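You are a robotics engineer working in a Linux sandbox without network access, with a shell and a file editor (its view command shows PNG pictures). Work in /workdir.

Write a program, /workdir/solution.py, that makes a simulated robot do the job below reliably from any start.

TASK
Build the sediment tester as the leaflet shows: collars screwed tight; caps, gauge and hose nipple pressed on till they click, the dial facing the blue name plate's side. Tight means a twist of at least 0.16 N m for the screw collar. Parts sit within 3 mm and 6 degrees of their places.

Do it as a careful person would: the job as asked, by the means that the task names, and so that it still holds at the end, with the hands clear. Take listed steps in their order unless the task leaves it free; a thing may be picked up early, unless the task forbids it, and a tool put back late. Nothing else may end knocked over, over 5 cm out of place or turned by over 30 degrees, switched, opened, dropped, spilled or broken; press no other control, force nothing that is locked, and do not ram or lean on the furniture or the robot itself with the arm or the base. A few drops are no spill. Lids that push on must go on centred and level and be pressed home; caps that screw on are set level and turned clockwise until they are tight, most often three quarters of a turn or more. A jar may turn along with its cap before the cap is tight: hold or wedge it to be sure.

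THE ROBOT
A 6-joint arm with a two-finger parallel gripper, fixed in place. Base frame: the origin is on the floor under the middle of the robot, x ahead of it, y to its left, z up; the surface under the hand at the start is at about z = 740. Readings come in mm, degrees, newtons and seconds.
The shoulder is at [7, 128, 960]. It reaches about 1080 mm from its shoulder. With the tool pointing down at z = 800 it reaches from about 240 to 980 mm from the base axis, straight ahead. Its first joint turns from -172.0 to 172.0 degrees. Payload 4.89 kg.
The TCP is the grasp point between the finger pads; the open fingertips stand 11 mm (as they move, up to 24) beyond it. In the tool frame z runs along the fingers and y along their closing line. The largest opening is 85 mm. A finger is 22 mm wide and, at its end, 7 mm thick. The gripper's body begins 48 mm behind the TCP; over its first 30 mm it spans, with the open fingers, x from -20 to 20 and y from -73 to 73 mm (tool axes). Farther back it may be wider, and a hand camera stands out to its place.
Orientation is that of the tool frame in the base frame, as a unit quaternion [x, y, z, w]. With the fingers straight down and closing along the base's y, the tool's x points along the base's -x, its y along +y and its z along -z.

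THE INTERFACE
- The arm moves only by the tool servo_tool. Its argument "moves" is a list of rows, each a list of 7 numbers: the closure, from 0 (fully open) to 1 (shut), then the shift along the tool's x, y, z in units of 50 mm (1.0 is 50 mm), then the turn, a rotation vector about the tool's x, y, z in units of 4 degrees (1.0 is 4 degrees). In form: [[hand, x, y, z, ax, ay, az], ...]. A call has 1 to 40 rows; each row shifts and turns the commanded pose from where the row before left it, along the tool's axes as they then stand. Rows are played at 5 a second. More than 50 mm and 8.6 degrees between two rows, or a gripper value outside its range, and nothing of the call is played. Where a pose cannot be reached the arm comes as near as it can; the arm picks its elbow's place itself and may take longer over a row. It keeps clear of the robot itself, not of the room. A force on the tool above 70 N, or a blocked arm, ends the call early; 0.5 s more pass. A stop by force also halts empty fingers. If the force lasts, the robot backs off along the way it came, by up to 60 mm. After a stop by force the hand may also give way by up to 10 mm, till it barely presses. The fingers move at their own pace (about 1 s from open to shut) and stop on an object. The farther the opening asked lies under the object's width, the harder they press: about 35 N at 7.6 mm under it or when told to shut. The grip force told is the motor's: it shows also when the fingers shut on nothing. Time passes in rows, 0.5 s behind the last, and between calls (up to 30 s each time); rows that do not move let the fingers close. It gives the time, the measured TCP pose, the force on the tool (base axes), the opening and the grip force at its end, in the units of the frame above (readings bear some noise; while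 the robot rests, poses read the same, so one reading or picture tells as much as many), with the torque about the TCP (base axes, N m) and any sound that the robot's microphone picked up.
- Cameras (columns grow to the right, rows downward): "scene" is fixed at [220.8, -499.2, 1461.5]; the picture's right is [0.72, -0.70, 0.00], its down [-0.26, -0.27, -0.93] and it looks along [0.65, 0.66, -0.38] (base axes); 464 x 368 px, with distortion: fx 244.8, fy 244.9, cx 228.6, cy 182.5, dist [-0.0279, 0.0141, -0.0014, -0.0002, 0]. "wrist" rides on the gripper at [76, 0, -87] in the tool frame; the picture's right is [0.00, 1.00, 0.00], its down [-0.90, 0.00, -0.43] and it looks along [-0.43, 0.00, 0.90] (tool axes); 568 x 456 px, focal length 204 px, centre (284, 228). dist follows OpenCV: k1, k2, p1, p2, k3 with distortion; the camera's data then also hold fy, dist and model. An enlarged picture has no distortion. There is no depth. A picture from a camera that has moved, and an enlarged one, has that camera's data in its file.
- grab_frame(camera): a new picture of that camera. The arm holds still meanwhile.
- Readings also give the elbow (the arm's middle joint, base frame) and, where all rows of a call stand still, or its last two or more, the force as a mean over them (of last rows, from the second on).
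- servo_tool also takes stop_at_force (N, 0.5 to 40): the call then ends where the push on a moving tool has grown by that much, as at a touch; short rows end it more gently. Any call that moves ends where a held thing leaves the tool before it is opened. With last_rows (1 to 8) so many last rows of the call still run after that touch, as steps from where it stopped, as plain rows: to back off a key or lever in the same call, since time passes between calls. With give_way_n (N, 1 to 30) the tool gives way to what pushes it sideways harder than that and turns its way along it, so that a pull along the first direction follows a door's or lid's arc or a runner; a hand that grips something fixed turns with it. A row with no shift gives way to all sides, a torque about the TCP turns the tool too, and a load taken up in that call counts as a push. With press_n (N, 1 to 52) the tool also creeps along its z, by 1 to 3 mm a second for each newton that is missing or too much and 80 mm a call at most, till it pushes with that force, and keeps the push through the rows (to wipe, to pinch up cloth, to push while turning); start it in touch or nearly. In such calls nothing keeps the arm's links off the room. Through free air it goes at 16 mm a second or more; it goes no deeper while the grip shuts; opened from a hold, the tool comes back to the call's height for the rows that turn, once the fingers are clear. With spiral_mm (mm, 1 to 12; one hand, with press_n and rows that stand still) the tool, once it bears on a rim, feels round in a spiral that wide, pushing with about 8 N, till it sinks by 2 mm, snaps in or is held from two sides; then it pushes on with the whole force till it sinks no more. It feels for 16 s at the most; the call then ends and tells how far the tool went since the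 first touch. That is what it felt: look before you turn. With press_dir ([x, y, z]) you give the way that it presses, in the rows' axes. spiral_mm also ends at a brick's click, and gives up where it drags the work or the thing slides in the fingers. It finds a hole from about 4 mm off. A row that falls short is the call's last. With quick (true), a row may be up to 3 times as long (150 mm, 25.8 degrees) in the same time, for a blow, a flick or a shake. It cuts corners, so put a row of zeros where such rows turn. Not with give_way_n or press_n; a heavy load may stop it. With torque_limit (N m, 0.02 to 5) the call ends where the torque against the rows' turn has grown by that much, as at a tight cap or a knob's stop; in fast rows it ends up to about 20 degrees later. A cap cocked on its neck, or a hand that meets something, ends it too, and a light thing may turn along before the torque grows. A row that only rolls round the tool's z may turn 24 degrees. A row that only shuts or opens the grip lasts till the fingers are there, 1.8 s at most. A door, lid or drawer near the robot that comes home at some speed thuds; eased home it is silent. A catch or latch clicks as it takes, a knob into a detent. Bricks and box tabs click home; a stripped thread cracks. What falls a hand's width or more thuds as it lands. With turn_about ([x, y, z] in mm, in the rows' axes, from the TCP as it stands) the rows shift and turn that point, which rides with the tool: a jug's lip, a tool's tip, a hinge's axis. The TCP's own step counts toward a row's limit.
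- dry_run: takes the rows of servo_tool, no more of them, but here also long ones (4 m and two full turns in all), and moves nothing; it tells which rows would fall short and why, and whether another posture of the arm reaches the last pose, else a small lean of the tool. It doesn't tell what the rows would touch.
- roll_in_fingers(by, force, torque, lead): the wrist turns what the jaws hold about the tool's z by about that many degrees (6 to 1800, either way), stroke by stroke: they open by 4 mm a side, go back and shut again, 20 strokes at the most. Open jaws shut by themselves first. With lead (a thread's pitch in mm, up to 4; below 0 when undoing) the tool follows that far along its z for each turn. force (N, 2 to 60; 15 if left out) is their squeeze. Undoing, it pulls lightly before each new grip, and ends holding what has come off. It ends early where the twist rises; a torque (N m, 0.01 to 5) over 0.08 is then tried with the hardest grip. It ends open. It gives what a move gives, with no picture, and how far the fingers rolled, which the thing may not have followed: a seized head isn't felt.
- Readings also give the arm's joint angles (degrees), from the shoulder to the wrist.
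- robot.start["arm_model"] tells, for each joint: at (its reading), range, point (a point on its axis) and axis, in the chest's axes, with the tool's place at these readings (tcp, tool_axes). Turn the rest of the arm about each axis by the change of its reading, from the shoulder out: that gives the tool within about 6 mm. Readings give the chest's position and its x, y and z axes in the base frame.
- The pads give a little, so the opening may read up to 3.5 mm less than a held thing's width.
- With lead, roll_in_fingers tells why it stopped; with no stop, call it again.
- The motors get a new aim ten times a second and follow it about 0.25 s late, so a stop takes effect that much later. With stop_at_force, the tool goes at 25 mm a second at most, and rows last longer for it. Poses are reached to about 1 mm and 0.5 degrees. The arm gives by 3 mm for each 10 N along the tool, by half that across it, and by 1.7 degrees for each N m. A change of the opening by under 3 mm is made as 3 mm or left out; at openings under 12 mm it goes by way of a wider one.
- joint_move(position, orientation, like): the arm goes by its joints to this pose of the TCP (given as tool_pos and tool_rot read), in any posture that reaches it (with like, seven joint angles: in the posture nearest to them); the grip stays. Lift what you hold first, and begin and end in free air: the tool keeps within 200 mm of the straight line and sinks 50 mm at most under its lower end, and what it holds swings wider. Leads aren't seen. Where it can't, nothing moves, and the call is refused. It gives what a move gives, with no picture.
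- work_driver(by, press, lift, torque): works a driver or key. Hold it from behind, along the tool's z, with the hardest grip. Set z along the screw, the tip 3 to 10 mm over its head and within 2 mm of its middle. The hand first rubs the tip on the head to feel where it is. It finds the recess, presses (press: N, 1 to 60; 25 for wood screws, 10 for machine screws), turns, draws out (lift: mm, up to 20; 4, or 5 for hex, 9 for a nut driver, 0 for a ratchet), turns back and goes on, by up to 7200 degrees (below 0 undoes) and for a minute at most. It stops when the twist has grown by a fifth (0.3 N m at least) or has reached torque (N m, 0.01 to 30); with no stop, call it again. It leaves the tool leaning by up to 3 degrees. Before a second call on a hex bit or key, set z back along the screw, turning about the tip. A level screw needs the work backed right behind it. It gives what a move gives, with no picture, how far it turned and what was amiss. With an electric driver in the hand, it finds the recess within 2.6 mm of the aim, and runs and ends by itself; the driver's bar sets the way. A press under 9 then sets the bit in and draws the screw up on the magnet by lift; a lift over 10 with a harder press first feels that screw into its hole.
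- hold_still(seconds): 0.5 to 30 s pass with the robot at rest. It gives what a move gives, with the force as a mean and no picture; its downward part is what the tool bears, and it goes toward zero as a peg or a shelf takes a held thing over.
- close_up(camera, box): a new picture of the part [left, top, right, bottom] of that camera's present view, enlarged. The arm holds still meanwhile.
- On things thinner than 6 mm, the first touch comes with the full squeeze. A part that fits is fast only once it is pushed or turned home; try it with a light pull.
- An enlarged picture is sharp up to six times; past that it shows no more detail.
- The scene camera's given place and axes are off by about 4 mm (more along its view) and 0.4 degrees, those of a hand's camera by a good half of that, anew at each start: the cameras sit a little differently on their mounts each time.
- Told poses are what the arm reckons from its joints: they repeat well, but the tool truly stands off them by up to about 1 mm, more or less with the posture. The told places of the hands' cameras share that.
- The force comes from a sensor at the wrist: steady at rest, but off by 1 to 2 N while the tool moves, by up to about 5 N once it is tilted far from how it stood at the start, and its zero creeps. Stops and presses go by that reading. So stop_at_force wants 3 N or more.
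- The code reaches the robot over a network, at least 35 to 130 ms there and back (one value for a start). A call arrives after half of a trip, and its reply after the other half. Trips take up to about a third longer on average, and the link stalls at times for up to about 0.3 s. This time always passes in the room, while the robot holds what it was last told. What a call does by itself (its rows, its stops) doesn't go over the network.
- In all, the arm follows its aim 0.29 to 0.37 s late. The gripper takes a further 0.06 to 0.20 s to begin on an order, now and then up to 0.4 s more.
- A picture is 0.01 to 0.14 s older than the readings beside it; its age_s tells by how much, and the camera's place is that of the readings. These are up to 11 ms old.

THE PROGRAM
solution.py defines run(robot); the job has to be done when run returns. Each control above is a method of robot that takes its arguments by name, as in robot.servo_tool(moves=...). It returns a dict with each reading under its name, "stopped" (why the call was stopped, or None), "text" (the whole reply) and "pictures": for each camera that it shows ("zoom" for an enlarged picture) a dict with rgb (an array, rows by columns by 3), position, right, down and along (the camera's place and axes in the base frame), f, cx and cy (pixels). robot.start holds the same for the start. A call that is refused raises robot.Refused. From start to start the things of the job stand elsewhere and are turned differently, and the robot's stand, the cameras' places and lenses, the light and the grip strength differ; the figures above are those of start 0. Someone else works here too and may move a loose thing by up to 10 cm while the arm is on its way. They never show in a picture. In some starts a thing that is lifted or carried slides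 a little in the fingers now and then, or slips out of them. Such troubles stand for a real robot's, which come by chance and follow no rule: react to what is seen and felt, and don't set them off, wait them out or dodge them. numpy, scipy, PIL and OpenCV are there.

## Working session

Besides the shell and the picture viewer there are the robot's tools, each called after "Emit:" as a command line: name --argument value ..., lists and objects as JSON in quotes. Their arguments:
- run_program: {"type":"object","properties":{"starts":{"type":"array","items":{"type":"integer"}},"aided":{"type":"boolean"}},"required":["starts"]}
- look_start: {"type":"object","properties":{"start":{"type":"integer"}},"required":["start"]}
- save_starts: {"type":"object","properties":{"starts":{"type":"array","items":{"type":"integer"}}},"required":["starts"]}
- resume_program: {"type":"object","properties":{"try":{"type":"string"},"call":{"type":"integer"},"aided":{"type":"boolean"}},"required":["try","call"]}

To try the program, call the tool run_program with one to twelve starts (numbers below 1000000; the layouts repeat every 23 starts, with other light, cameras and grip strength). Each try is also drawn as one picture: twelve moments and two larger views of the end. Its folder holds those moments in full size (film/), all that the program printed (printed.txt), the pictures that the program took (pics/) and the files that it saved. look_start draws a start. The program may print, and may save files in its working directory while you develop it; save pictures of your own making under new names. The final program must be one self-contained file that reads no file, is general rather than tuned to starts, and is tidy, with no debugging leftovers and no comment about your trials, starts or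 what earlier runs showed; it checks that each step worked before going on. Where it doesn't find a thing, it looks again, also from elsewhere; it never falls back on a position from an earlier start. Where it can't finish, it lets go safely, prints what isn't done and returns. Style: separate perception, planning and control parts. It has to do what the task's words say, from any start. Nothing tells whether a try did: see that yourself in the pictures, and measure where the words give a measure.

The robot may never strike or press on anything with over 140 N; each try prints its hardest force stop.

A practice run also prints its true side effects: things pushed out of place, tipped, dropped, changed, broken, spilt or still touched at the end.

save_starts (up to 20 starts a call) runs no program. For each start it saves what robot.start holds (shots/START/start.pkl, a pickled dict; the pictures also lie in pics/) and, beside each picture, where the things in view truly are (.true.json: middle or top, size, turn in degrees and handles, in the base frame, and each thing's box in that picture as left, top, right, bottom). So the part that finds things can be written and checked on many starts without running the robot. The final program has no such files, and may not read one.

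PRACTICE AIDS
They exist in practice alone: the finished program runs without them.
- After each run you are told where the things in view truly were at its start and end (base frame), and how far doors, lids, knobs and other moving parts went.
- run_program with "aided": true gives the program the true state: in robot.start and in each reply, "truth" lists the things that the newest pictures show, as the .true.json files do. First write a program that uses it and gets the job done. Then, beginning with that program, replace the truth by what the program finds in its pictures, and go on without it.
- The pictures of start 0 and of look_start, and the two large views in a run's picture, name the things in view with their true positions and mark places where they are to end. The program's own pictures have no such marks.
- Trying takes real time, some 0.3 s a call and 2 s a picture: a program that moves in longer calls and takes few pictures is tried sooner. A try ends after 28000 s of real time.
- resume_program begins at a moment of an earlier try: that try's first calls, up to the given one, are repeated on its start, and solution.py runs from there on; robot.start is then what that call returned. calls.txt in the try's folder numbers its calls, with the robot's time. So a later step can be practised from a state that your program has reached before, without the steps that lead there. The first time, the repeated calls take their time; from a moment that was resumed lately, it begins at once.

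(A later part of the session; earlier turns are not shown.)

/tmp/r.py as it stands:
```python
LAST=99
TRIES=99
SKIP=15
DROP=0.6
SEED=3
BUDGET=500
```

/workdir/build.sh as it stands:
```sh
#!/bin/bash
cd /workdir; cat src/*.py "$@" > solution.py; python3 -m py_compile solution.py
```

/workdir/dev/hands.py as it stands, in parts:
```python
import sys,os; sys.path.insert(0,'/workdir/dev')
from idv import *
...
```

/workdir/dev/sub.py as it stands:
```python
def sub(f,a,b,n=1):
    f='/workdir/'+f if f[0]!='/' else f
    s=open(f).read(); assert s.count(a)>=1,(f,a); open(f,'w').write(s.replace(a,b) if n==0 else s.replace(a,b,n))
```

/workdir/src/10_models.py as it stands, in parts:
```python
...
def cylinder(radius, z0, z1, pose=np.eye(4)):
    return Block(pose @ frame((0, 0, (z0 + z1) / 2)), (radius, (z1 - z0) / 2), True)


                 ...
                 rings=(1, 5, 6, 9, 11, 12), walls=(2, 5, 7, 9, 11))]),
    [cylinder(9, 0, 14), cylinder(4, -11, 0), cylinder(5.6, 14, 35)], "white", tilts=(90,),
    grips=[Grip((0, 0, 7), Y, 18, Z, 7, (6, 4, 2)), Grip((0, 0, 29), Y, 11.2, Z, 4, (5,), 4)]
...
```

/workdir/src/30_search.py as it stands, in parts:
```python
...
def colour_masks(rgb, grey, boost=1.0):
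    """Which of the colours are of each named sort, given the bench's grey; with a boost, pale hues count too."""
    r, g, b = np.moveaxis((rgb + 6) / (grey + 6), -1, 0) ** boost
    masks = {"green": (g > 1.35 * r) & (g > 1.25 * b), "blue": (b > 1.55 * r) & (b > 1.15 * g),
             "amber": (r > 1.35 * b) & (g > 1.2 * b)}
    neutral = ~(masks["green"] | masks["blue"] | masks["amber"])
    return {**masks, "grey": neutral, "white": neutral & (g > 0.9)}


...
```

```bash
cd /workdir && cat > /tmp/ed.py <<'E'
import sys; sys.path.insert(0,'/workdir/dev')
from sub import sub
sub('src/30_search.py','"white": neutral & (g > 0.9)}','"pale": neutral & (g > 0.7), "white": neutral & (g > 0.9)}')
sub('src/10_models.py','cylinder(5.6, 14, 35)], "white"','cylinder(5.6, 14, 35)], "pale"')
E
python3 /tmp/ed.py; cat dev/mk.py; cat dev/debug.py | head -150
```

```text
"""mk.py [RUN FIRST] [last=N]: builds a dev solution.py, resuming from a saved seat"""
import sys,glob,base64,pickle,subprocess
a=[x for x in sys.argv[1:] if '=' not in x]; o=dict(x.split('=') for x in sys.argv[1:] if '=' in x)
t='LAST=%s\nTRIES=%s\nSKIP=%s\nDROP=%s\nSEED=%s\nBUDGET=%s\n'%(o.get('last',99),o.get('tries',99),o.get('skip',0),o.get('drop',0),o.get('seed',0),o.get('budget',400))
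if a:
    d=glob.glob('/workdir/runs/%s*'%a[0])[0]; raw=open(d+'/s%s.pkl'%a[1].zfill(2),'rb').read()
    t+='STATE=%r\n'%base64.b64encode(raw); print('resume',d,'call',pickle.loads(raw)['calls'])
open('/tmp/r.py','w').write(t+(open(o['extra']).read() if 'extra' in o else ''))
subprocess.run(['/workdir/build.sh','dev/debug.py','/tmp/r.py'])


# ---- development hooks ----
import pickle, os, builtins, time, base64, traceback
_log = open('log.txt', 'a')
np.set_printoptions(precision=2, suppress=True, linewidth=170)
def log(*a):
    builtins.print(*a, file=_log); _log.flush()
def print(*a):
    builtins.print('#%d' % _calls[0], *a); log('PRINT', *a)
_KEYS = ('t','tool_pos','tool_rot','wrist_force','wrist_torque','grip_width','finger_force','joint angles','elbow',"joints allow a turn about the tool's z of",'chest position','chest axes','mean force')
_calls = [0]; _views = [0]; _cur = {}
_note = Arm.note
def _n(self, r):
    _note(self, r)
    extra = [l.replace('; the commanded pose is now the measured one', '')[:110] for l in r['text'].split('\n') if l.split(':')[0] not in _KEYS]
    log('   #%d t%.0f' % (_calls[0], r['t']), self.position, 'F', np.round(self.force, 1), 'Tw %.2f' % self.twist, 'w', r['grip_width'], r['finger_force'], *extra)
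    return r
Arm.note = _n
_view = Camera.view
def _v(self, *a, **k):
    v = _view(self, *a, **k); _views[0] += 1; v.id = _views[0]
    os.makedirs('v', exist_ok=True)
    pickle.dump(dict(png=cv2.imencode('.png', v.rgb)[1], pose=v.pose, f=v.f, c=v.centre + .5, tool=v.tool, w=v.opening, error=self.error, call=_calls[0]), open('v/%03d.pkl' % v.id, 'wb'))
    log('   view', v.id)
    return v
Camera.view = _v
class Spy:
    def __init__(s, r): s._r = r; s.start = r.start
    def __getattr__(s, n):
        f = getattr(s._r, n)
        if n in ('Refused',): return f
        def g(**k):
            _calls[0] += 1
            if _calls[0] - _cur.get('call', 0) > BUDGET: raise KeyError('too many calls, stop for development')
            return f(**k)
        return g
def brief(t):
    if t is None: return None
    return '%s %s tilt %.0f dir %.0f' % (t.kind.name, np.round(t.middle, 1), t.tilt, bearing(t.pose[:3, 2] if t.tilt > 5 else t.pose[:3, 0]))
def _rec(view, **k):
    with open('v/%03d.rec' % view.id, 'ab') as f: pickle.dump(k, f)
def _bl(blockers):
    names = {id(k.model): k.name for k in PARTS + FIXTURES + (BOSS, PORT, PEDESTAL, HOLE)}
    return [(names[id(m)], p) for m, p in blockers]
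def _things(scene): return [(t.kind.name, t.pose, t.seat is not None) for t in scene.things]
def _ready(scene): return [(s.kind.name, s.pose) for s in scene.seats if s.is_ready]
def _finds(F): return ' | '.join('%.2f %s%s' % (m, 'P ' * t.propped, brief(t)) for m, t in F[:2])
_identify = identify
def identify(view, ray, kinds, scene, propped=False):
    t0 = time.process_time(); F = _identify(view, ray, kinds, scene, propped)
    log('IDENT v%d' % view.id, 'P' * propped, ray_at(ray, 760)[:2].round(), _finds(F), '%.0fs' % (time.process_time() - t0))
    m, t = F[0] if F else (0, None)
    _rec(view, f='identify', ray=ray, kinds=[k.name for k in kinds], propped=propped, merit=m, kind=t and t.kind.name, pose=t and t.pose, things=_things(scene), ready=_ready(scene), grey=scene.grey, bench=scene.bench)
    return F
_cc = cross_check
def cross_check(things, first, second, scene):
    F = sorted(_cc(things, first, second, scene), key=lambda f: -f[0]); log('CROSS v%d v%d' % (first.id, second.id), len(things), _finds(F))
    for v in (first, second) if F else (): _rec(v, f='cross', merit=F[0][0], kind=F[0][1].kind.name, pose=F[0][1].pose)
    return F
_search = Surveyor.search
def _se(self, view, changed=False):
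    log('SEARCH v%d' % view.id, view.at_height(view.size / 2, 760)[:2].round(), [k.name[-6:] for k in self.scene.missing()])
    _rec(view, f='search', kind=None, things=_things(self.scene), grey=self.scene.grey, bench=self.scene.bench, changed=np.packbits(changed) if changed is not False else None)
    _search(self, view, changed)
Surveyor.search = _se
_mf = Scene.move_fixture
def _m(self, fixture, pose): log('MOVED', fixture.kind.name, (pose - fixture.pose)[:3, 3], rotation_between(fixture.pose, pose)); _mf(self, fixture, pose)
Scene.move_fixture = _m
_lose = Surveyor.lose
def _lo(self, thing): log('LOSE', brief(thing)); _lose(self, thing)
Surveyor.lose = _lo
_ff = find_fixture
def find_fixture(view, kind, bench):
    t, m = _ff(view, kind, bench); log('FIX v%d' % view.id, kind.name, brief(t), '%.2f' % m); return t, m
_ce = camera_error
def camera_error(views, model, pose):
    e, p, m = _ce(views, model, pose); log('CAL', len(views), e[:3, 3], rotation_between(np.eye(4), e), p[:3, 3], m); return e, p, m
_fs = find_standing
def find_standing(views, thing, blockers, reach, sway=0.5, company=()):
    p, m = _fs(views, thing, blockers, reach, sway, company); k = dict(company=company)
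    log('STAND v%d' % views[-1].id, thing.kind.name, p[:3, 3], 'd', p[:3, 3] - thing.pose[:3, 3], 'axis', np.degrees(p[:2, 2]).round(1), 'yaw %.1f m %.2f' % (bearing(p[:3, 0]), m))
    for v in views[-1:]: _rec(v, f='stand', kind=thing.kind.name, guess=thing.pose, pose=p, merit=m, near=_bl(blockers), reach=reach, company=_bl(blockers_of(k.get('company', ()))), views=[w.id for w in views])
    return p, m
_fh = find_in_hand
def find_in_hand(view, kind, held):
    h, m = _fh(view, kind, held)
    log('HAND v%d' % view.id, kind.name, h[:3, 3], 'd', h[:3, 3] - held[:3, 3], 'rot', (held[:3, :3] @ rotation_between(held, h)).round(1), 'm %.2f' % m)
    _rec(view, f='hand', kind=kind.name, held=held, pose=view.tool @ h, merit=m)
    return h, m
_sight = Surveyor.sight
def _s(self, thing):
    old = thing.pose; _lk.clear()
    try: _sight(self, thing)
    finally:
        log('SIGHT v%d' % _views[0], brief(thing), 'd', thing.pose[:3, 3] - old[:3, 3], 'rot %.1f' % norm(rotation_between(old, thing.pose)), 'm %.2f' % (_lk[0][0] if _lk else -1))
        if _lk: _rec(_lk[0][1], f='sight', kind=thing.kind.name, guess=old, pose=_lk[0][2], merit=_lk[0][0], near=_bl(blockers_of(self.scene.near(thing.middle, [thing]))), grey=self.scene.grey)
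Surveyor.sight = _s
_likeness = likeness; _lk = []
def likeness(view, thing, *a):
    m = _likeness(view, thing, *a)
    if not _lk: _lk.append((m, view, thing.pose))
    return m
_insp = Assembler.inspect
def _i(self, seat):
    _lk.clear(); part = seat.part
    try: _insp(self, seat)
    finally: log('INSPECT', part.kind.name, 'off', part.pose[:3, 3] - seat.pose[:3, 3], 'tilt %.1f m %.2f' % (part.tilt, _lk[0][0] if _lk else -1))
Assembler.inspect = _i
_nt = Planner.next_transfer
def _t(self, seat):
    t0 = time.process_time(); p = _nt(self, seat)
    d = lambda st: 'lean %.0f roll %.0f open %.0f c %.1f' % (angle_between(st.tool[:3, 2], -Z), self.linkage.roll(st.tool), st.opening, st.cost)
    log('PLAN %.1fs' % (time.process_time() - t0), *([brief(p.thing), 'seat' if p.places.final else 'hole' if p.places.seat else 'park', p.held[:3, 3].round(), p.held[:3, 2].round(1), '|', d(p.take), '|', d(p.leave)] if p else ['NONE']))
    return p
Planner.next_transfer = _t
_lower = Handler.lower
def _l(self, goal, *a):
    ok = _lower(self, goal, *a); log('LOWER', ok, carry(self.arm.pose, self.pilot.held[:3, 3]) - goal[:3, 3], 'F', self.arm.force); return ok
Handler.lower = _l
KINDS = {k.name: k for k in PARTS + FIXTURES + (BOSS, PORT, PEDESTAL, HOLE)}
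def dump(a, name):
    sc = a.scene; idx = lambda s: a.scene.seats.index(s) if s else None
    pickle.dump(dict(bench=sc.bench, grey=sc.grey, bare=sc.bare.astype(np.float32), things=[(t.kind.name, t.pose, idx(t.seat)) for t in sc.things], flags=[(t.propped, t.trusted) for t in sc.things],
                     done=[s.done for s in sc.seats], upsets=a.surveyor.upsets, wary=a.surveyor.wary, tried=a.planner.tried,
                     blanks=[(cv2.imencode('.jpg', v.rgb)[1], v.pose, v.f, v.centre + .5, v.tool, p) for v, p in a.surveyor.blanks],
                     sites=[next(iter(s.stack.values())).pose for s in a.scene.seats], error=a.camera.error, mount=a.camera.mount, sightings=a.camera.sightings,
                     aim=a.arm.aim, closure=a.arm.closure, calls=_calls[0], views=_views[0], link=a.pilot.linkage.__dict__, cam=(a.camera.f, a.camera.centre, a.camera.size)), open(name + '.pkl', 'wb'))
_fin = Assembler.finish
def _fi(self):
    if self.scene.seats: dump(self, 'end')
    _fin(self)
Assembler.finish = _fi
_fill = Assembler.fill
def _f(self, seat):
    i = self.scene.seats.index(seat)
    dump(self, 's%02d' % i if seat.tries == 1 else 's%02d%02d' % (i, seat.tries))
    _cur['call'] = _calls[0]
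    log('SEAT', i, seat.kind.name, 'try', seat.tries, 'call', _calls[0], time.strftime('%H:%M:%S'), 'cpu %.0f' % time.process_time())
    if i >= LAST or seat.tries > TRIES: raise KeyError('stop for development')
    _fill(self, seat)
Assembler.fill = _f
FIRST, LAST, TRIES, STATE, BUDGET, SKIP, DROP, SEED = 0, 99, 99, None, 400, 0, 0, 0
_prep = Assembler.prepare
def _p(self):
    _prep(self)
    for seat in self.scene.seats[:SKIP]:
        t = Thing(seat.kind, shifted(seat.pose, -5.9 * Z * (seat.kind is COLLAR))); self.scene.things.append(t); seat.fill(t); seat.done = True
Assembler.prepare = _p
_take, _follow, _drop = Handler.take, Arm.follow, {}
```

```bash
cd /workdir && python3 dev/mk.py budget=900 && python3 -c "import ast;ast.parse(open('solution.py').read())" && tail -8 solution.py
```

```text
    except Exception as e: print(e if 'for development' in str(e) else traceback.format_exc()[-900:])
    print('views', _views[0], 'real %.0f cpu %.0f' % (time.time() - t0, time.process_time()))
LAST=99
TRIES=99
SKIP=0
DROP=0
SEED=0
BUDGET=900
```

Emit:
run_program --starts '[128,129,130,131,132,133,134,135,136,137,138,139]'

```text
start 128: the program ran to its end; ended at 245 s after 193 calls; force stops 0; side effects: none; picture: runs/049_start128/film.png
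truly, at the start (base frame, mm): tester manifold middle [657.0, 374.0, 780.0], turned -50.0 degrees; pad support middle [391.0, 790.0, 752.0], turned -66.0 degrees; cotton pad middle [330.0, 605.0, 771.0], turned -45.0 degrees; filter funnel middle [956.0, 220.0, 797.0], turned -57.0 degrees; pad support middle [480.0, 659.0, 758.0], turned -45.0 degrees; cotton pad middle [378.0, 557.0, 771.0], turned -45.0 degrees; filter funnel middle [1003.0, 149.0, 797.0], turned -57.0 degrees; pad support middle [528.0, 610.0, 758.0], turned -45.0 degrees; cotton pad middle [426.0, 509.0, 771.0], turned -45.0 degrees; filter funnel middle [1049.0, 78.0, 797.0], turned -57.0 degrees; screw collar middle [896.0, 181.0, 774.0], turned -57.0 degrees; dust cap middle [381.0, 656.0, 766.0], turned -45.0 degrees; screw collar middle [942.0, 110.0, 774.0], turned -57.0 degrees; dust cap middle [429.0, 608.0, 766.0], turned -45.0 degrees; screw collar middle [989.0, 39.0, 774.0], turned -57.0 degrees; dust cap middle [477.0, 560.0, 766.0], turned -45.0 degrees
truly, at the end (base frame, mm): tester manifold middle [657.0, 374.0, 780.0], turned -50.0 degrees; pad support middle [391.0, 790.0, 752.0], turned -66.0 degrees; cotton pad middle [330.0, 605.0, 771.0], turned -45.0 degrees; filter funnel middle [956.0, 220.0, 797.0], turned -57.0 degrees; pad support middle [480.0, 659.0, 758.0], turned -45.0 degrees; cotton pad middle [378.0, 557.0, 771.0], turned -45.0 degrees; pad support middle [528.0, 610.0, 758.0], turned -45.0 degrees; cotton pad middle [426.0, 509.0, 771.0], turned -45.0 degrees; screw collar middle [896.0, 181.0, 774.0], turned -57.0 degrees; dust cap middle [381.0, 656.0, 766.0], turned -45.0 degrees; dust cap middle [429.0, 608.0, 766.0], turned -45.0 degrees; dust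 cap middle [477.0, 560.0, 766.0], turned -45.0 degrees; vacuum gauge middle [850.0, 17.0, 749.0], turned -4.0 degrees; hose nipple middle [807.0, 52.0, 749.0], turned -170.0 degrees; pad board middle [429.0, 608.0, 755.0], turned -45.0 degrees; glove pack middle [576.0, 958.0, 777.0], turned -45.0 degrees
#63 survey: cannot calibrate the camera on a pad
#127 survey: cannot calibrate the camera on a pad
#191 survey: cannot calibrate the camera on a pad
#193 Not fitted: pad support, cotton pad, filter funnel, screw collar, dust cap, vacuum gauge, hose nipple.
#193 views 153 real 704 cpu 152

start 129: the program ran to its end; ended at 1214 s after 600 calls; force stops 0; side effects: none; picture: runs/049_start129/film.png
truly, at the start (base frame, mm): tester manifold middle [554.0, 352.0, 780.0], turned 150.0 degrees; pad support middle [341.0, 747.0, 752.0], turned 140.0 degrees; cotton pad middle [204.0, 584.0, 771.0], turned -51.0 degrees; filter funnel middle [793.0, 211.0, 797.0], turned -44.0 degrees; pad support middle [405.0, 652.0, 752.0], turned -71.0 degrees; cotton pad middle [246.0, 531.0, 771.0], turned -51.0 degrees; filter funnel middle [854.0, 152.0, 797.0], turned -44.0 degrees; pad support middle [401.0, 569.0, 758.0], turned -51.0 degrees; cotton pad middle [289.0, 478.0, 771.0], turned -51.0 degrees; filter funnel middle [915.0, 93.0, 797.0], turned -44.0 degrees; screw collar middle [743.0, 160.0, 774.0], turned -44.0 degrees; dust cap middle [260.0, 629.0, 766.0], turned -51.0 degrees; screw collar middle [804.0, 100.0, 774.0], turned -44.0 degrees; dust cap middle [302.0, 576.0, 766.0], turned -51.0 degrees; screw collar middle [865.0, 41.0, 774.0], turned -44.0 degrees; dust cap middle [345.0, 523.0, 766.0], turned -51.0 degrees
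truly, at the end (base frame, mm): tester manifold middle [554.0, 352.0, 780.0], turned 150.0 degrees; filter funnel middle [554.0, 352.0, 863.0], turned 59.0 degrees; filter funnel middle [632.0, 307.0, 863.0], turned -87.0 degrees; filter funnel middle [477.0, 398.0, 863.0], turned -46.0 degrees; screw collar middle [554.0, 352.0, 825.0], turned -108.0 degrees; dust cap middle [477.0, 398.0, 899.0], turned -80.0 degrees; screw collar middle [632.0, 307.0, 826.0], turned -51.0 degrees; dust cap middle [632.0, 307.0, 899.0], turned -96.0 degrees; screw collar middle [477.0, 397.0, 826.0], turned 9.0 degrees; dust cap middle [554.0, 352.0, 899.0], turned -81.0 degrees; vacuum gauge middle [691.0, 273.0, 818.0], turned 150.0 degrees; hose nipple middle [418.0, 431.0, 810.0], turned -150.0 degrees; leaflet middle [704.0, 597.0, 873.0], turned -42.0 degrees
#330 screw collar: it is no longer where it was
#600 The tester is built.
#600 views 141 real 2341 cpu 125

start 130: the program ran to its end; ended at 1228 s after 595 calls; force stops 0; side effects: none; picture: runs/049_start130/film.png
truly, at the start (base frame, mm): tester manifold middle [734.0, 234.0, 780.0], turned 82.0 degrees; pad support middle [442.0, 610.0, 752.0], turned 131.0 degrees; cotton pad middle [410.0, 446.0, 771.0], turned -59.0 degrees; filter funnel middle [947.0, 56.0, 797.0], turned -43.0 degrees; pad support middle [569.0, 462.0, 758.0], turned -59.0 degrees; cotton pad middle [445.0, 387.0, 771.0], turned -59.0 degrees; filter funnel middle [1010.0, -2.0, 797.0], turned -43.0 degrees; pad support middle [604.0, 403.0, 758.0], turned -59.0 degrees; cotton pad middle [480.0, 329.0, 771.0], turned -59.0 degrees; filter funnel middle [1072.0, -60.0, 797.0], turned -43.0 degrees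; screw collar middle [899.0, 3.0, 774.0], turned -43.0 degrees; dust cap middle [472.0, 483.0, 766.0], turned -59.0 degrees; screw collar middle [961.0, -55.0, 774.0], turned -43.0 degrees; dust cap middle [507.0, 425.0, 766.0], turned -59.0 degrees; screw collar middle [1023.0, -112.0, 774.0], turned -43.0 degrees; dust cap middle [542.0, 366.0, 766.0], turned -59.0 degrees
truly, at the end (base frame, mm): tester manifold middle [734.0, 234.0, 780.0], turned 82.0 degrees; filter funnel middle [735.0, 234.0, 863.0], turned 83.0 degrees; filter funnel middle [722.0, 145.0, 863.0], turned 84.0 degrees; filter funnel middle [747.0, 324.0, 863.0], turned 70.0 degrees; screw collar middle [734.0, 234.0, 826.0], turned -6.0 degrees; dust cap middle [747.0, 324.0, 899.0], turned -82.0 degrees; screw collar middle [721.0, 145.0, 826.0], turned 103.0 degrees; dust cap middle [722.0, 145.0, 899.0], turned -82.0 degrees; screw collar middle [747.0, 323.0, 826.0], turned -171.0 degrees; dust cap middle [735.0, 234.0, 899.0], turned -82.0 degrees; vacuum gauge middle [711.0, 77.0, 818.0], turned 82.0 degrees; leaflet middle [959.0, 444.0, 873.0], turned -51.0 degrees; pad board middle [507.0, 425.0, 755.0], turned -59.0 degrees
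#484 vacuum gauge: the fingers do not close on it
#595 The tester is built.
#595 views 140 real 2198 cpu 133

start 131: the program ran to its end; ended at 1305 s after 670 calls; force stops 0; side effects: none; picture: runs/049_start131/film.png
truly, at the start (base frame, mm): tester manifold middle [667.0, 291.0, 780.0], turned -97.0 degrees; pad support middle [477.0, 669.0, 752.0], turned 132.0 degrees; cotton pad middle [324.0, 553.0, 771.0], turned -63.0 degrees; filter funnel middle [889.0, 182.0, 797.0], turned -45.0 degrees; pad support middle [483.0, 557.0, 758.0], turned -63.0 degrees; cotton pad middle [354.0, 492.0, 771.0], turned -63.0 degrees; filter funnel middle [949.0, 122.0, 797.0], turned -45.0 degrees; pad support middle [563.0, 525.0, 752.0], turned -141.0 degrees; cotton pad middle [385.0, 432.0, 771.0], turned -63.0 degrees; filter funnel middle [1009.0, 62.0, 797.0], turned -45.0 degrees; screw collar middle [838.0, 131.0, 774.0], turned -45.0 degrees; dust cap middle [388.0, 585.0, 766.0], turned -63.0 degrees; screw collar middle [898.0, 71.0, 774.0], turned -45.0 degrees; dust cap middle [418.0, 525.0, 766.0], turned -63.0 degrees; screw collar middle [958.0, 11.0, 774.0], turned -45.0 degrees; dust cap middle [449.0, 464.0, 766.0], turned -63.0 degrees
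truly, at the end (base frame, mm): tester manifold middle [667.0, 291.0, 780.0], turned -97.0 degrees; filter funnel middle [667.0, 290.0, 863.0], turned -66.0 degrees; filter funnel middle [679.0, 380.0, 863.0], turned 94.0 degrees; filter funnel middle [657.0, 202.0, 863.0], turned 128.0 degrees; screw collar middle [667.0, 291.0, 825.0], turned -54.0 degrees; dust cap middle [657.0, 202.0, 899.0], turned -100.0 degrees; screw collar middle [678.0, 380.0, 826.0], turned 2.0 degrees; dust cap middle [679.0, 380.0, 899.0], turned -78.0 degrees; screw collar middle [656.0, 201.0, 826.0], turned 87.0 degrees; dust cap middle [667.0, 290.0, 899.0], turned -86.0 degrees; vacuum gauge middle [686.0, 448.0, 818.0], turned -97.0 degrees; hose nipple middle [648.0, 134.0, 810.0], turned 134.0 degrees; leaflet middle [797.0, 589.0, 873.0], turned -46.0 degrees
#214 filter funnel: it does not sit in its place
#327 screw collar: it is not in the fingers
#535 vacuum gauge: it is no longer where it was
#584 hose nipple: it is not in the fingers
#670 The tester is built.
#670 views 158 real 2319 cpu 146

start 132: the program ran to its end; ended at 1385 s after 733 calls; force stops 0; side effects: none; picture: runs/049_start132/film.png
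truly, at the start (base frame, mm): tester manifold middle [715.0, 296.0, 780.0], turned -62.0 degrees; pad support middle [450.0, 624.0, 752.0], turned -172.0 degrees; cotton pad middle [339.0, 457.0, 771.0], turned -45.0 degrees; filter funnel middle [914.0, 85.0, 797.0], turned -46.0 degrees; pad support middle [489.0, 511.0, 758.0], turned -45.0 degrees; cotton pad middle [387.0, 409.0, 771.0], turned -45.0 degrees; filter funnel middle [972.0, 24.0, 797.0], turned -46.0 degrees; pad support middle [537.0, 462.0, 758.0], turned -45.0 degrees; cotton pad middle [436.0, 361.0, 771.0], turned -45.0 degrees; filter funnel middle [1031.0, -38.0, 797.0], turned -46.0 degrees; screw collar middle [861.0, 36.0, 774.0], turned -46.0 degrees; dust cap middle [390.0, 508.0, 766.0], turned -45.0 degrees; screw collar middle [920.0, -26.0, 774.0], turned -46.0 degrees; dust cap middle [438.0, 460.0, 766.0], turned -45.0 degrees; screw collar middle [979.0, -87.0, 774.0], turned -46.0 degrees; dust cap middle [486.0, 412.0, 766.0], turned -45.0 degrees
truly, at the end (base frame, mm): tester manifold middle [715.0, 296.0, 780.0], turned -62.0 degrees; filter funnel middle [715.0, 296.0, 863.0], turned -34.0 degrees; filter funnel middle [674.0, 376.0, 863.0], turned 131.0 degrees; filter funnel middle [757.0, 216.0, 863.0], turned 94.0 degrees; screw collar middle [715.0, 296.0, 826.0], turned -2.0 degrees; dust cap middle [757.0, 216.0, 899.0], turned -92.0 degrees; screw collar middle [673.0, 376.0, 826.0], turned -8.0 degrees; dust cap middle [674.0, 376.0, 899.0], turned -62.0 degrees; screw collar middle [757.0, 216.0, 826.0], turned -168.0 degrees; dust cap middle [715.0, 296.0, 899.0], turned -62.0 degrees; vacuum gauge middle [641.0, 436.0, 818.0], turned -62.0 degrees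; leaflet middle [899.0, 432.0, 873.0], turned -45.0 degrees
#63 survey: cannot calibrate the camera on a pad
#127 survey: cannot calibrate the camera on a pad
#647 vacuum gauge: it is no longer where it was
#733 The tester is built.
#733 views 263 real 2639 cpu 265

start 133: the program ran to its end; ended at 1347 s after 656 calls; force stops 0; side effects: none; picture: runs/049_start133/film.png
truly, at the start (base frame, mm): tester manifold middle [698.0, 331.0, 780.0], turned -52.0 degrees; pad support middle [355.0, 657.0, 752.0], turned -86.0 degrees; cotton pad middle [290.0, 473.0, 771.0], turned -47.0 degrees; filter funnel middle [877.0, 87.0, 797.0], turned -59.0 degrees; pad support middle [441.0, 522.0, 758.0], turned -47.0 degrees; cotton pad middle [337.0, 423.0, 771.0], turned -47.0 degrees; filter funnel middle [921.0, 14.0, 797.0], turned -59.0 degrees; pad support middle [526.0, 517.0, 752.0], turned -32.0 degrees; cotton pad middle [384.0, 374.0, 771.0], turned -47.0 degrees; filter funnel middle [965.0, -59.0, 797.0], turned -59.0 degrees; screw collar middle [815.0, 49.0, 774.0], turned -59.0 degrees; dust cap middle [342.0, 522.0, 766.0], turned -47.0 degrees; screw collar middle [859.0, -23.0, 774.0], turned -59.0 degrees; dust cap middle [389.0, 473.0, 766.0], turned -47.0 degrees; screw collar middle [903.0, -96.0, 774.0], turned -59.0 degrees; dust cap middle [436.0, 424.0, 766.0], turned -47.0 degrees
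truly, at the end (base frame, mm): tester manifold middle [698.0, 331.0, 780.0], turned -52.0 degrees; filter funnel middle [698.0, 332.0, 863.0], turned -33.0 degrees; filter funnel middle [643.0, 402.0, 863.0], turned -3.0 degrees; filter funnel middle [754.0, 260.0, 863.0], turned 114.0 degrees; screw collar middle [698.0, 331.0, 825.0], turned -83.0 degrees; dust cap middle [755.0, 260.0, 900.0], turned -98.0 degrees; screw collar middle [643.0, 403.0, 826.0], turned -36.0 degrees; dust cap middle [643.0, 402.0, 899.0], turned -84.0 degrees; screw collar middle [753.0, 260.0, 826.0], turned -35.0 degrees; dust cap middle [698.0, 332.0, 899.0], turned -53.0 degrees; vacuum gauge middle [601.0, 456.0, 818.0], turned -52.0 degrees; leaflet middle [843.0, 494.0, 873.0], turned -46.0 degrees
#262 screw collar: a move ended early (stopped in row 5: the force on the tool changed by as much as was asked; the commanded pose now lies on the row's line, as far along as the tool got)
#268 screw collar: it is no longer where it was
#656 The tester is built.
#656 views 151 real 2425 cpu 116

start 134: the program ran to its end; ended at 1390 s after 688 calls; force stops 0; side effects: none; picture: runs/049_start134/film.png
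truly, at the start (base frame, mm): tester manifold middle [630.0, 312.0, 780.0], turned -90.0 degrees; pad support middle [274.0, 664.0, 752.0], turned -136.0 degrees; cotton pad middle [245.0, 494.0, 771.0], turned -47.0 degrees; filter funnel middle [837.0, 167.0, 797.0], turned -47.0 degrees; pad support middle [397.0, 541.0, 758.0], turned -47.0 degrees; cotton pad middle [291.0, 444.0, 771.0], turned -47.0 degrees; filter funnel middle [895.0, 105.0, 797.0], turned -47.0 degrees; pad support middle [443.0, 491.0, 758.0], turned -47.0 degrees; cotton pad middle [338.0, 394.0, 771.0], turned -47.0 degrees; filter funnel middle [953.0, 43.0, 797.0], turned -47.0 degrees; screw collar middle [784.0, 118.0, 774.0], turned -47.0 degrees; dust cap middle [298.0, 542.0, 766.0], turned -47.0 degrees; screw collar middle [842.0, 56.0, 774.0], turned -47.0 degrees; dust cap middle [344.0, 492.0, 766.0], turned -47.0 degrees; screw collar middle [900.0, -6.0, 774.0], turned -47.0 degrees; dust cap middle [390.0, 442.0, 766.0], turned -47.0 degrees
truly, at the end (base frame, mm): tester manifold middle [630.0, 312.0, 780.0], turned -90.0 degrees; filter funnel middle [629.0, 312.0, 863.0], turned -50.0 degrees; filter funnel middle [630.0, 402.0, 863.0], turned -17.0 degrees; filter funnel middle [631.0, 222.0, 863.0], turned 5.0 degrees; screw collar middle [630.0, 312.0, 826.0], turned -3.0 degrees; dust cap middle [631.0, 222.0, 899.0], turned -108.0 degrees; screw collar middle [630.0, 402.0, 826.0], turned -1.0 degrees; dust cap middle [630.0, 402.0, 899.0], turned -63.0 degrees; screw collar middle [630.0, 222.0, 826.0], turned 7.0 degrees; dust cap middle [629.0, 312.0, 899.0], turned -63.0 degrees; vacuum gauge middle [630.0, 470.0, 818.0], turned -90.0 degrees; hose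 nipple middle [630.0, 154.0, 810.0], turned -135.0 degrees; leaflet middle [811.0, 524.0, 873.0], turned -43.0 degrees
#223 filter funnel: it is no longer where it was
#688 The tester is built.
#688 views 150 real 2904 cpu 143

start 135: the program ran to its end; ended at 1187 s after 590 calls; force stops 0; side effects: none; picture: runs/049_start135/film.png
truly, at the start (base frame, mm): tester manifold middle [605.0, 303.0, 780.0], turned 104.0 degrees; pad support middle [295.0, 679.0, 752.0], turned 16.0 degrees; cotton pad middle [269.0, 527.0, 771.0], turned -45.0 degrees; filter funnel middle [857.0, 160.0, 797.0], turned -53.0 degrees; pad support middle [419.0, 581.0, 758.0], turned -45.0 degrees; cotton pad middle [317.0, 479.0, 771.0], turned -45.0 degrees; filter funnel middle [908.0, 93.0, 797.0], turned -53.0 degrees; pad support middle [524.0, 507.0, 752.0], turned -39.0 degrees; cotton pad middle [365.0, 431.0, 771.0], turned -45.0 degrees; filter funnel middle [960.0, 25.0, 797.0], turned -53.0 degrees; screw collar middle [799.0, 116.0, 774.0], turned -53.0 degrees; dust cap middle [320.0, 578.0, 766.0], turned -45.0 degrees; screw collar middle [851.0, 49.0, 774.0], turned -53.0 degrees; dust cap middle [368.0, 530.0, 766.0], turned -45.0 degrees; screw collar middle [903.0, -19.0, 774.0], turned -53.0 degrees; dust cap middle [416.0, 482.0, 766.0], turned -45.0 degrees
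truly, at the end (base frame, mm): tester manifold middle [605.0, 303.0, 780.0], turned 104.0 degrees; filter funnel middle [606.0, 303.0, 863.0], turned -33.0 degrees; filter funnel middle [627.0, 215.0, 863.0], turned -39.0 degrees; filter funnel middle [583.0, 390.0, 863.0], turned 7.0 degrees; screw collar middle [605.0, 303.0, 826.0], turned -38.0 degrees; dust cap middle [583.0, 390.0, 899.0], turned -74.0 degrees; screw collar middle [627.0, 215.0, 826.0], turned -22.0 degrees; dust cap middle [627.0, 215.0, 899.0], turned -76.0 degrees; screw collar middle [584.0, 390.0, 825.0], turned -97.0 degrees; dust cap middle [606.0, 303.0, 900.0], turned -76.0 degrees; vacuum gauge middle [643.0, 149.0, 818.0], turned 104.0 degrees; hose nipple middle [568.0, 456.0, 810.0], turned -106.0 degrees; leaflet middle [769.0, 555.0, 873.0], turned -43.0 degrees
#470 dust cap: it is no longer where it was
#590 The tester is built.
#590 views 140 real 2295 cpu 120

start 136: the program ran to its end; ended at 1155 s after 611 calls; force stops 0; side effects: none; picture: runs/049_start136/film.png
truly, at the start (base frame, mm): tester manifold middle [641.0, 427.0, 780.0], turned -38.0 degrees; pad support middle [322.0, 778.0, 752.0], turned -7.0 degrees; cotton pad middle [269.0, 598.0, 771.0], turned -45.0 degrees; filter funnel middle [818.0, 252.0, 797.0], turned -45.0 degrees; pad support middle [419.0, 652.0, 758.0], turned -45.0 degrees; cotton pad middle [317.0, 550.0, 771.0], turned -45.0 degrees; filter funnel middle [878.0, 192.0, 797.0], turned -45.0 degrees; pad support middle [467.0, 604.0, 758.0], turned -45.0 degrees; cotton pad middle [365.0, 502.0, 771.0], turned -45.0 degrees; filter funnel middle [938.0, 132.0, 797.0], turned -45.0 degrees; screw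 collar middle [767.0, 202.0, 774.0], turned -45.0 degrees; dust cap middle [320.0, 649.0, 766.0], turned -45.0 degrees; screw collar middle [827.0, 141.0, 774.0], turned -45.0 degrees; dust cap middle [368.0, 601.0, 766.0], turned -45.0 degrees; screw collar middle [887.0, 81.0, 774.0], turned -45.0 degrees; dust cap middle [416.0, 553.0, 766.0], turned -45.0 degrees
truly, at the end (base frame, mm): tester manifold middle [642.0, 427.0, 780.0], turned -38.0 degrees; filter funnel middle [643.0, 427.0, 863.0], turned -38.0 degrees; filter funnel middle [571.0, 482.0, 863.0], turned -107.0 degrees; filter funnel middle [713.0, 371.0, 863.0], turned 81.0 degrees; screw collar middle [642.0, 427.0, 826.0], turned -41.0 degrees; dust cap middle [713.0, 371.0, 899.0], turned -68.0 degrees; screw collar middle [571.0, 482.0, 825.0], turned -61.0 degrees; dust cap middle [571.0, 482.0, 899.0], turned -53.0 degrees; screw collar middle [713.0, 371.0, 826.0], turned -18.0 degrees; dust cap middle [643.0, 427.0, 899.0], turned -68.0 degrees; vacuum gauge middle [517.0, 524.0, 818.0], turned -38.0 degrees; leaflet middle [778.0, 626.0, 873.0], turned -54.0 degrees
#611 The tester is built.
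#611 views 139 real 2209 cpu 104

start 137: the program ran to its end; ended at 1427 s after 679 calls; force stops 0; side effects: none; picture: runs/049_start137/film.png
truly, at the start (base frame, mm): tester manifold middle [696.0, 260.0, 780.0], turned -52.0 degrees; pad support middle [401.0, 576.0, 752.0], turned 7.0 degrees; cotton pad middle [344.0, 446.0, 771.0], turned -46.0 degrees; filter funnel middle [889.0, 111.0, 797.0], turned -45.0 degrees; pad support middle [534.0, 531.0, 752.0], turned -29.0 degrees; cotton pad middle [392.0, 397.0, 771.0], turned -46.0 degrees; filter funnel middle [949.0, 51.0, 797.0], turned -45.0 degrees; pad support middle [543.0, 448.0, 758.0], turned -46.0 degrees; cotton pad middle [439.0, 348.0, 771.0], turned -46.0 degrees; filter funnel middle [1009.0, -9.0, 797.0], turned -45.0 degrees; screw collar middle [838.0, 60.0, 774.0], turned -45.0 degrees; dust cap middle [396.0, 496.0, 766.0], turned -46.0 degrees; screw collar middle [898.0, 0.0, 774.0], turned -45.0 degrees; dust cap middle [443.0, 447.0, 766.0], turned -46.0 degrees; screw collar middle [958.0, -60.0, 774.0], turned -45.0 degrees; dust cap middle [491.0, 398.0, 766.0], turned -46.0 degrees
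truly, at the end (base frame, mm): tester manifold middle [696.0, 260.0, 780.0], turned -52.0 degrees; filter funnel middle [696.0, 261.0, 863.0], turned -106.0 degrees; filter funnel middle [641.0, 331.0, 863.0], turned 124.0 degrees; filter funnel middle [751.0, 190.0, 863.0], turned 177.0 degrees; screw collar middle [696.0, 260.0, 825.0], turned -88.0 degrees; dust cap middle [751.0, 190.0, 899.0], turned -83.0 degrees; screw collar middle [640.0, 331.0, 826.0], turned -5.0 degrees; dust cap middle [641.0, 331.0, 900.0], turned -68.0 degrees; screw collar middle [751.0, 189.0, 825.0], turned 11.0 degrees; dust cap middle [696.0, 261.0, 899.0], turned -67.0 degrees; vacuum gauge middle [598.0, 385.0, 818.0], turned -52.0 degrees; leaflet middle [845.0, 414.0, 873.0], turned -36.0 degrees; funnel board middle [900.0, 0.0, 750.0], turned -45.0 degrees
#551 vacuum gauge: a move ended early (stopped in row 5: the force on the tool changed by as much as was asked; the commanded pose now lies on the row's line, as far along as the tool got)
#583 vacuum gauge: it is no longer where it was
#679 The tester is built.
#679 views 147 real 2752 cpu 140

start 138: the program ran to its end; ended at 913 s after 230 calls; force stops 0; side effects: none; picture: runs/049_start138/film.png
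truly, at the start (base frame, mm): tester manifold middle [603.0, 293.0, 780.0], turned 59.0 degrees; pad support middle [361.0, 628.0, 752.0], turned 85.0 degrees; cotton pad middle [342.0, 446.0, 771.0], turned -43.0 degrees; filter funnel middle [869.0, 109.0, 797.0], turned -44.0 degrees; pad support middle [489.0, 505.0, 758.0], turned -43.0 degrees; cotton pad middle [391.0, 400.0, 771.0], turned -43.0 degrees; filter funnel middle [930.0, 49.0, 797.0], turned -44.0 degrees; pad support middle [584.0, 492.0, 752.0], turned 77.0 degrees; cotton pad middle [441.0, 353.0, 771.0], turned -43.0 degrees; filter funnel middle [991.0, -10.0, 797.0], turned -44.0 degrees; screw collar middle [819.0, 57.0, 774.0], turned -44.0 degrees; dust cap middle [391.0, 499.0, 766.0], turned -43.0 degrees; screw collar middle [880.0, -2.0, 774.0], turned -44.0 degrees; dust cap middle [440.0, 452.0, 766.0], turned -43.0 degrees; screw collar middle [941.0, -62.0, 774.0], turned -44.0 degrees; dust cap middle [490.0, 406.0, 766.0], turned -43.0 degrees
truly, at the end (base frame, mm): tester manifold middle [603.0, 293.0, 780.0], turned 59.0 degrees; pad support middle [361.0, 628.0, 752.0], turned 85.0 degrees; cotton pad middle [342.0, 446.0, 771.0], turned -43.0 degrees; filter funnel middle [869.0, 109.0, 797.0], turned -44.0 degrees; pad support middle [489.0, 505.0, 758.0], turned -43.0 degrees; cotton pad middle [391.0, 400.0, 771.0], turned -43.0 degrees; filter funnel middle [930.0, 49.0, 797.0], turned -44.0 degrees; pad support middle [604.0, 293.0, 818.0], turned 28.0 degrees; cotton pad middle [441.0, 353.0, 771.0], turned -43.0 degrees; filter funnel middle [991.0, -10.0, 797.0], turned -44.0 degrees; screw collar middle [819.0, 57.0, 774.0], turned -44.0 degrees; dust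 cap middle [391.0, 499.0, 766.0], turned -43.0 degrees; screw collar middle [880.0, -2.0, 774.0], turned -44.0 degrees; dust cap middle [440.0, 452.0, 766.0], turned -43.0 degrees; screw collar middle [941.0, -62.0, 774.0], turned -44.0 degrees; dust cap middle [490.0, 406.0, 766.0], turned -43.0 degrees
#93 pad support: none lies where it can be taken
#102 pad support: none lies where it can be taken
#111 pad support: none lies where it can be taken
#120 pad support: none lies where it can be taken
#129 pad support: none lies where it can be taken
#138 pad support: none lies where it can be taken
#147 pad support: none lies where it can be taken
#156 pad support: none lies where it can be taken
#165 pad support: none lies where it can be taken
#174 pad support: none lies where it can be taken
#183 pad support: none lies where it can be taken
#192 pad support: none lies where it can be taken
#201 pad support: none lies where it can be taken
#210 pad support: none lies where it can be taken
#219 pad support: none lies where it can be taken
#228 pad support: none lies where it can be taken
#230 Not fitted: pad support, pad support, cotton pad, cotton pad, cotton pad, filter funnel, filter funnel, filter funnel, screw collar, screw collar, screw collar, dust cap, dust cap, dust cap, vacuum gauge, hose nipple.
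#230 views 115 real 2070 cpu 1056

start 139: the program ran to its end; ended at 1321 s after 700 calls; force stops 0; side effects: none; picture: runs/049_start139/film.png
truly, at the start (base frame, mm): tester manifold middle [728.0, 233.0, 780.0], turned -135.0 degrees; pad support middle [514.0, 658.0, 752.0], turned 3.0 degrees; cotton pad middle [327.0, 507.0, 771.0], turned -46.0 degrees; filter funnel middle [924.0, 146.0, 797.0], turned -45.0 degrees; pad support middle [539.0, 569.0, 752.0], turned 41.0 degrees; cotton pad middle [374.0, 459.0, 771.0], turned -46.0 degrees; filter funnel middle [984.0, 86.0, 797.0], turned -45.0 degrees; pad support middle [572.0, 467.0, 752.0], turned -117.0 degrees; cotton pad middle [422.0, 410.0, 771.0], turned -46.0 degrees; filter funnel middle [1044.0, 26.0, 797.0], turned -45.0 degrees; screw collar middle [873.0, 95.0, 774.0], turned -45.0 degrees; dust cap middle [378.0, 558.0, 766.0], turned -46.0 degrees; screw collar middle [933.0, 35.0, 774.0], turned -45.0 degrees; dust cap middle [426.0, 509.0, 766.0], turned -46.0 degrees; screw collar middle [993.0, -25.0, 774.0], turned -45.0 degrees; dust cap middle [473.0, 461.0, 766.0], turned -46.0 degrees
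truly, at the end (base frame, mm): tester manifold middle [728.0, 233.0, 780.0], turned -135.0 degrees; filter funnel middle [729.0, 232.0, 863.0], turned -31.0 degrees; filter funnel middle [792.0, 296.0, 863.0], turned 6.0 degrees; filter funnel middle [665.0, 170.0, 863.0], turned 121.0 degrees; screw collar middle [728.0, 233.0, 826.0], turned -31.0 degrees; dust cap middle [665.0, 170.0, 899.0], turned -106.0 degrees; screw collar middle [792.0, 296.0, 825.0], turned -73.0 degrees; dust cap middle [792.0, 296.0, 899.0], turned -76.0 degrees; screw collar middle [664.0, 170.0, 826.0], turned 121.0 degrees; dust cap middle [729.0, 232.0, 899.0], turned -61.0 degrees; vacuum gauge middle [841.0, 344.0, 818.0], turned -135.0 degrees; hose nipple middle [616.0, 122.0, 810.0], turned -121.0 degrees; leaflet middle [937.0, 452.0, 873.0], turned -46.0 degrees; funnel board middle [933.0, 35.0, 750.0], turned -45.0 degrees
#700 The tester is built.
#700 views 151 real 2432 cpu 135
```

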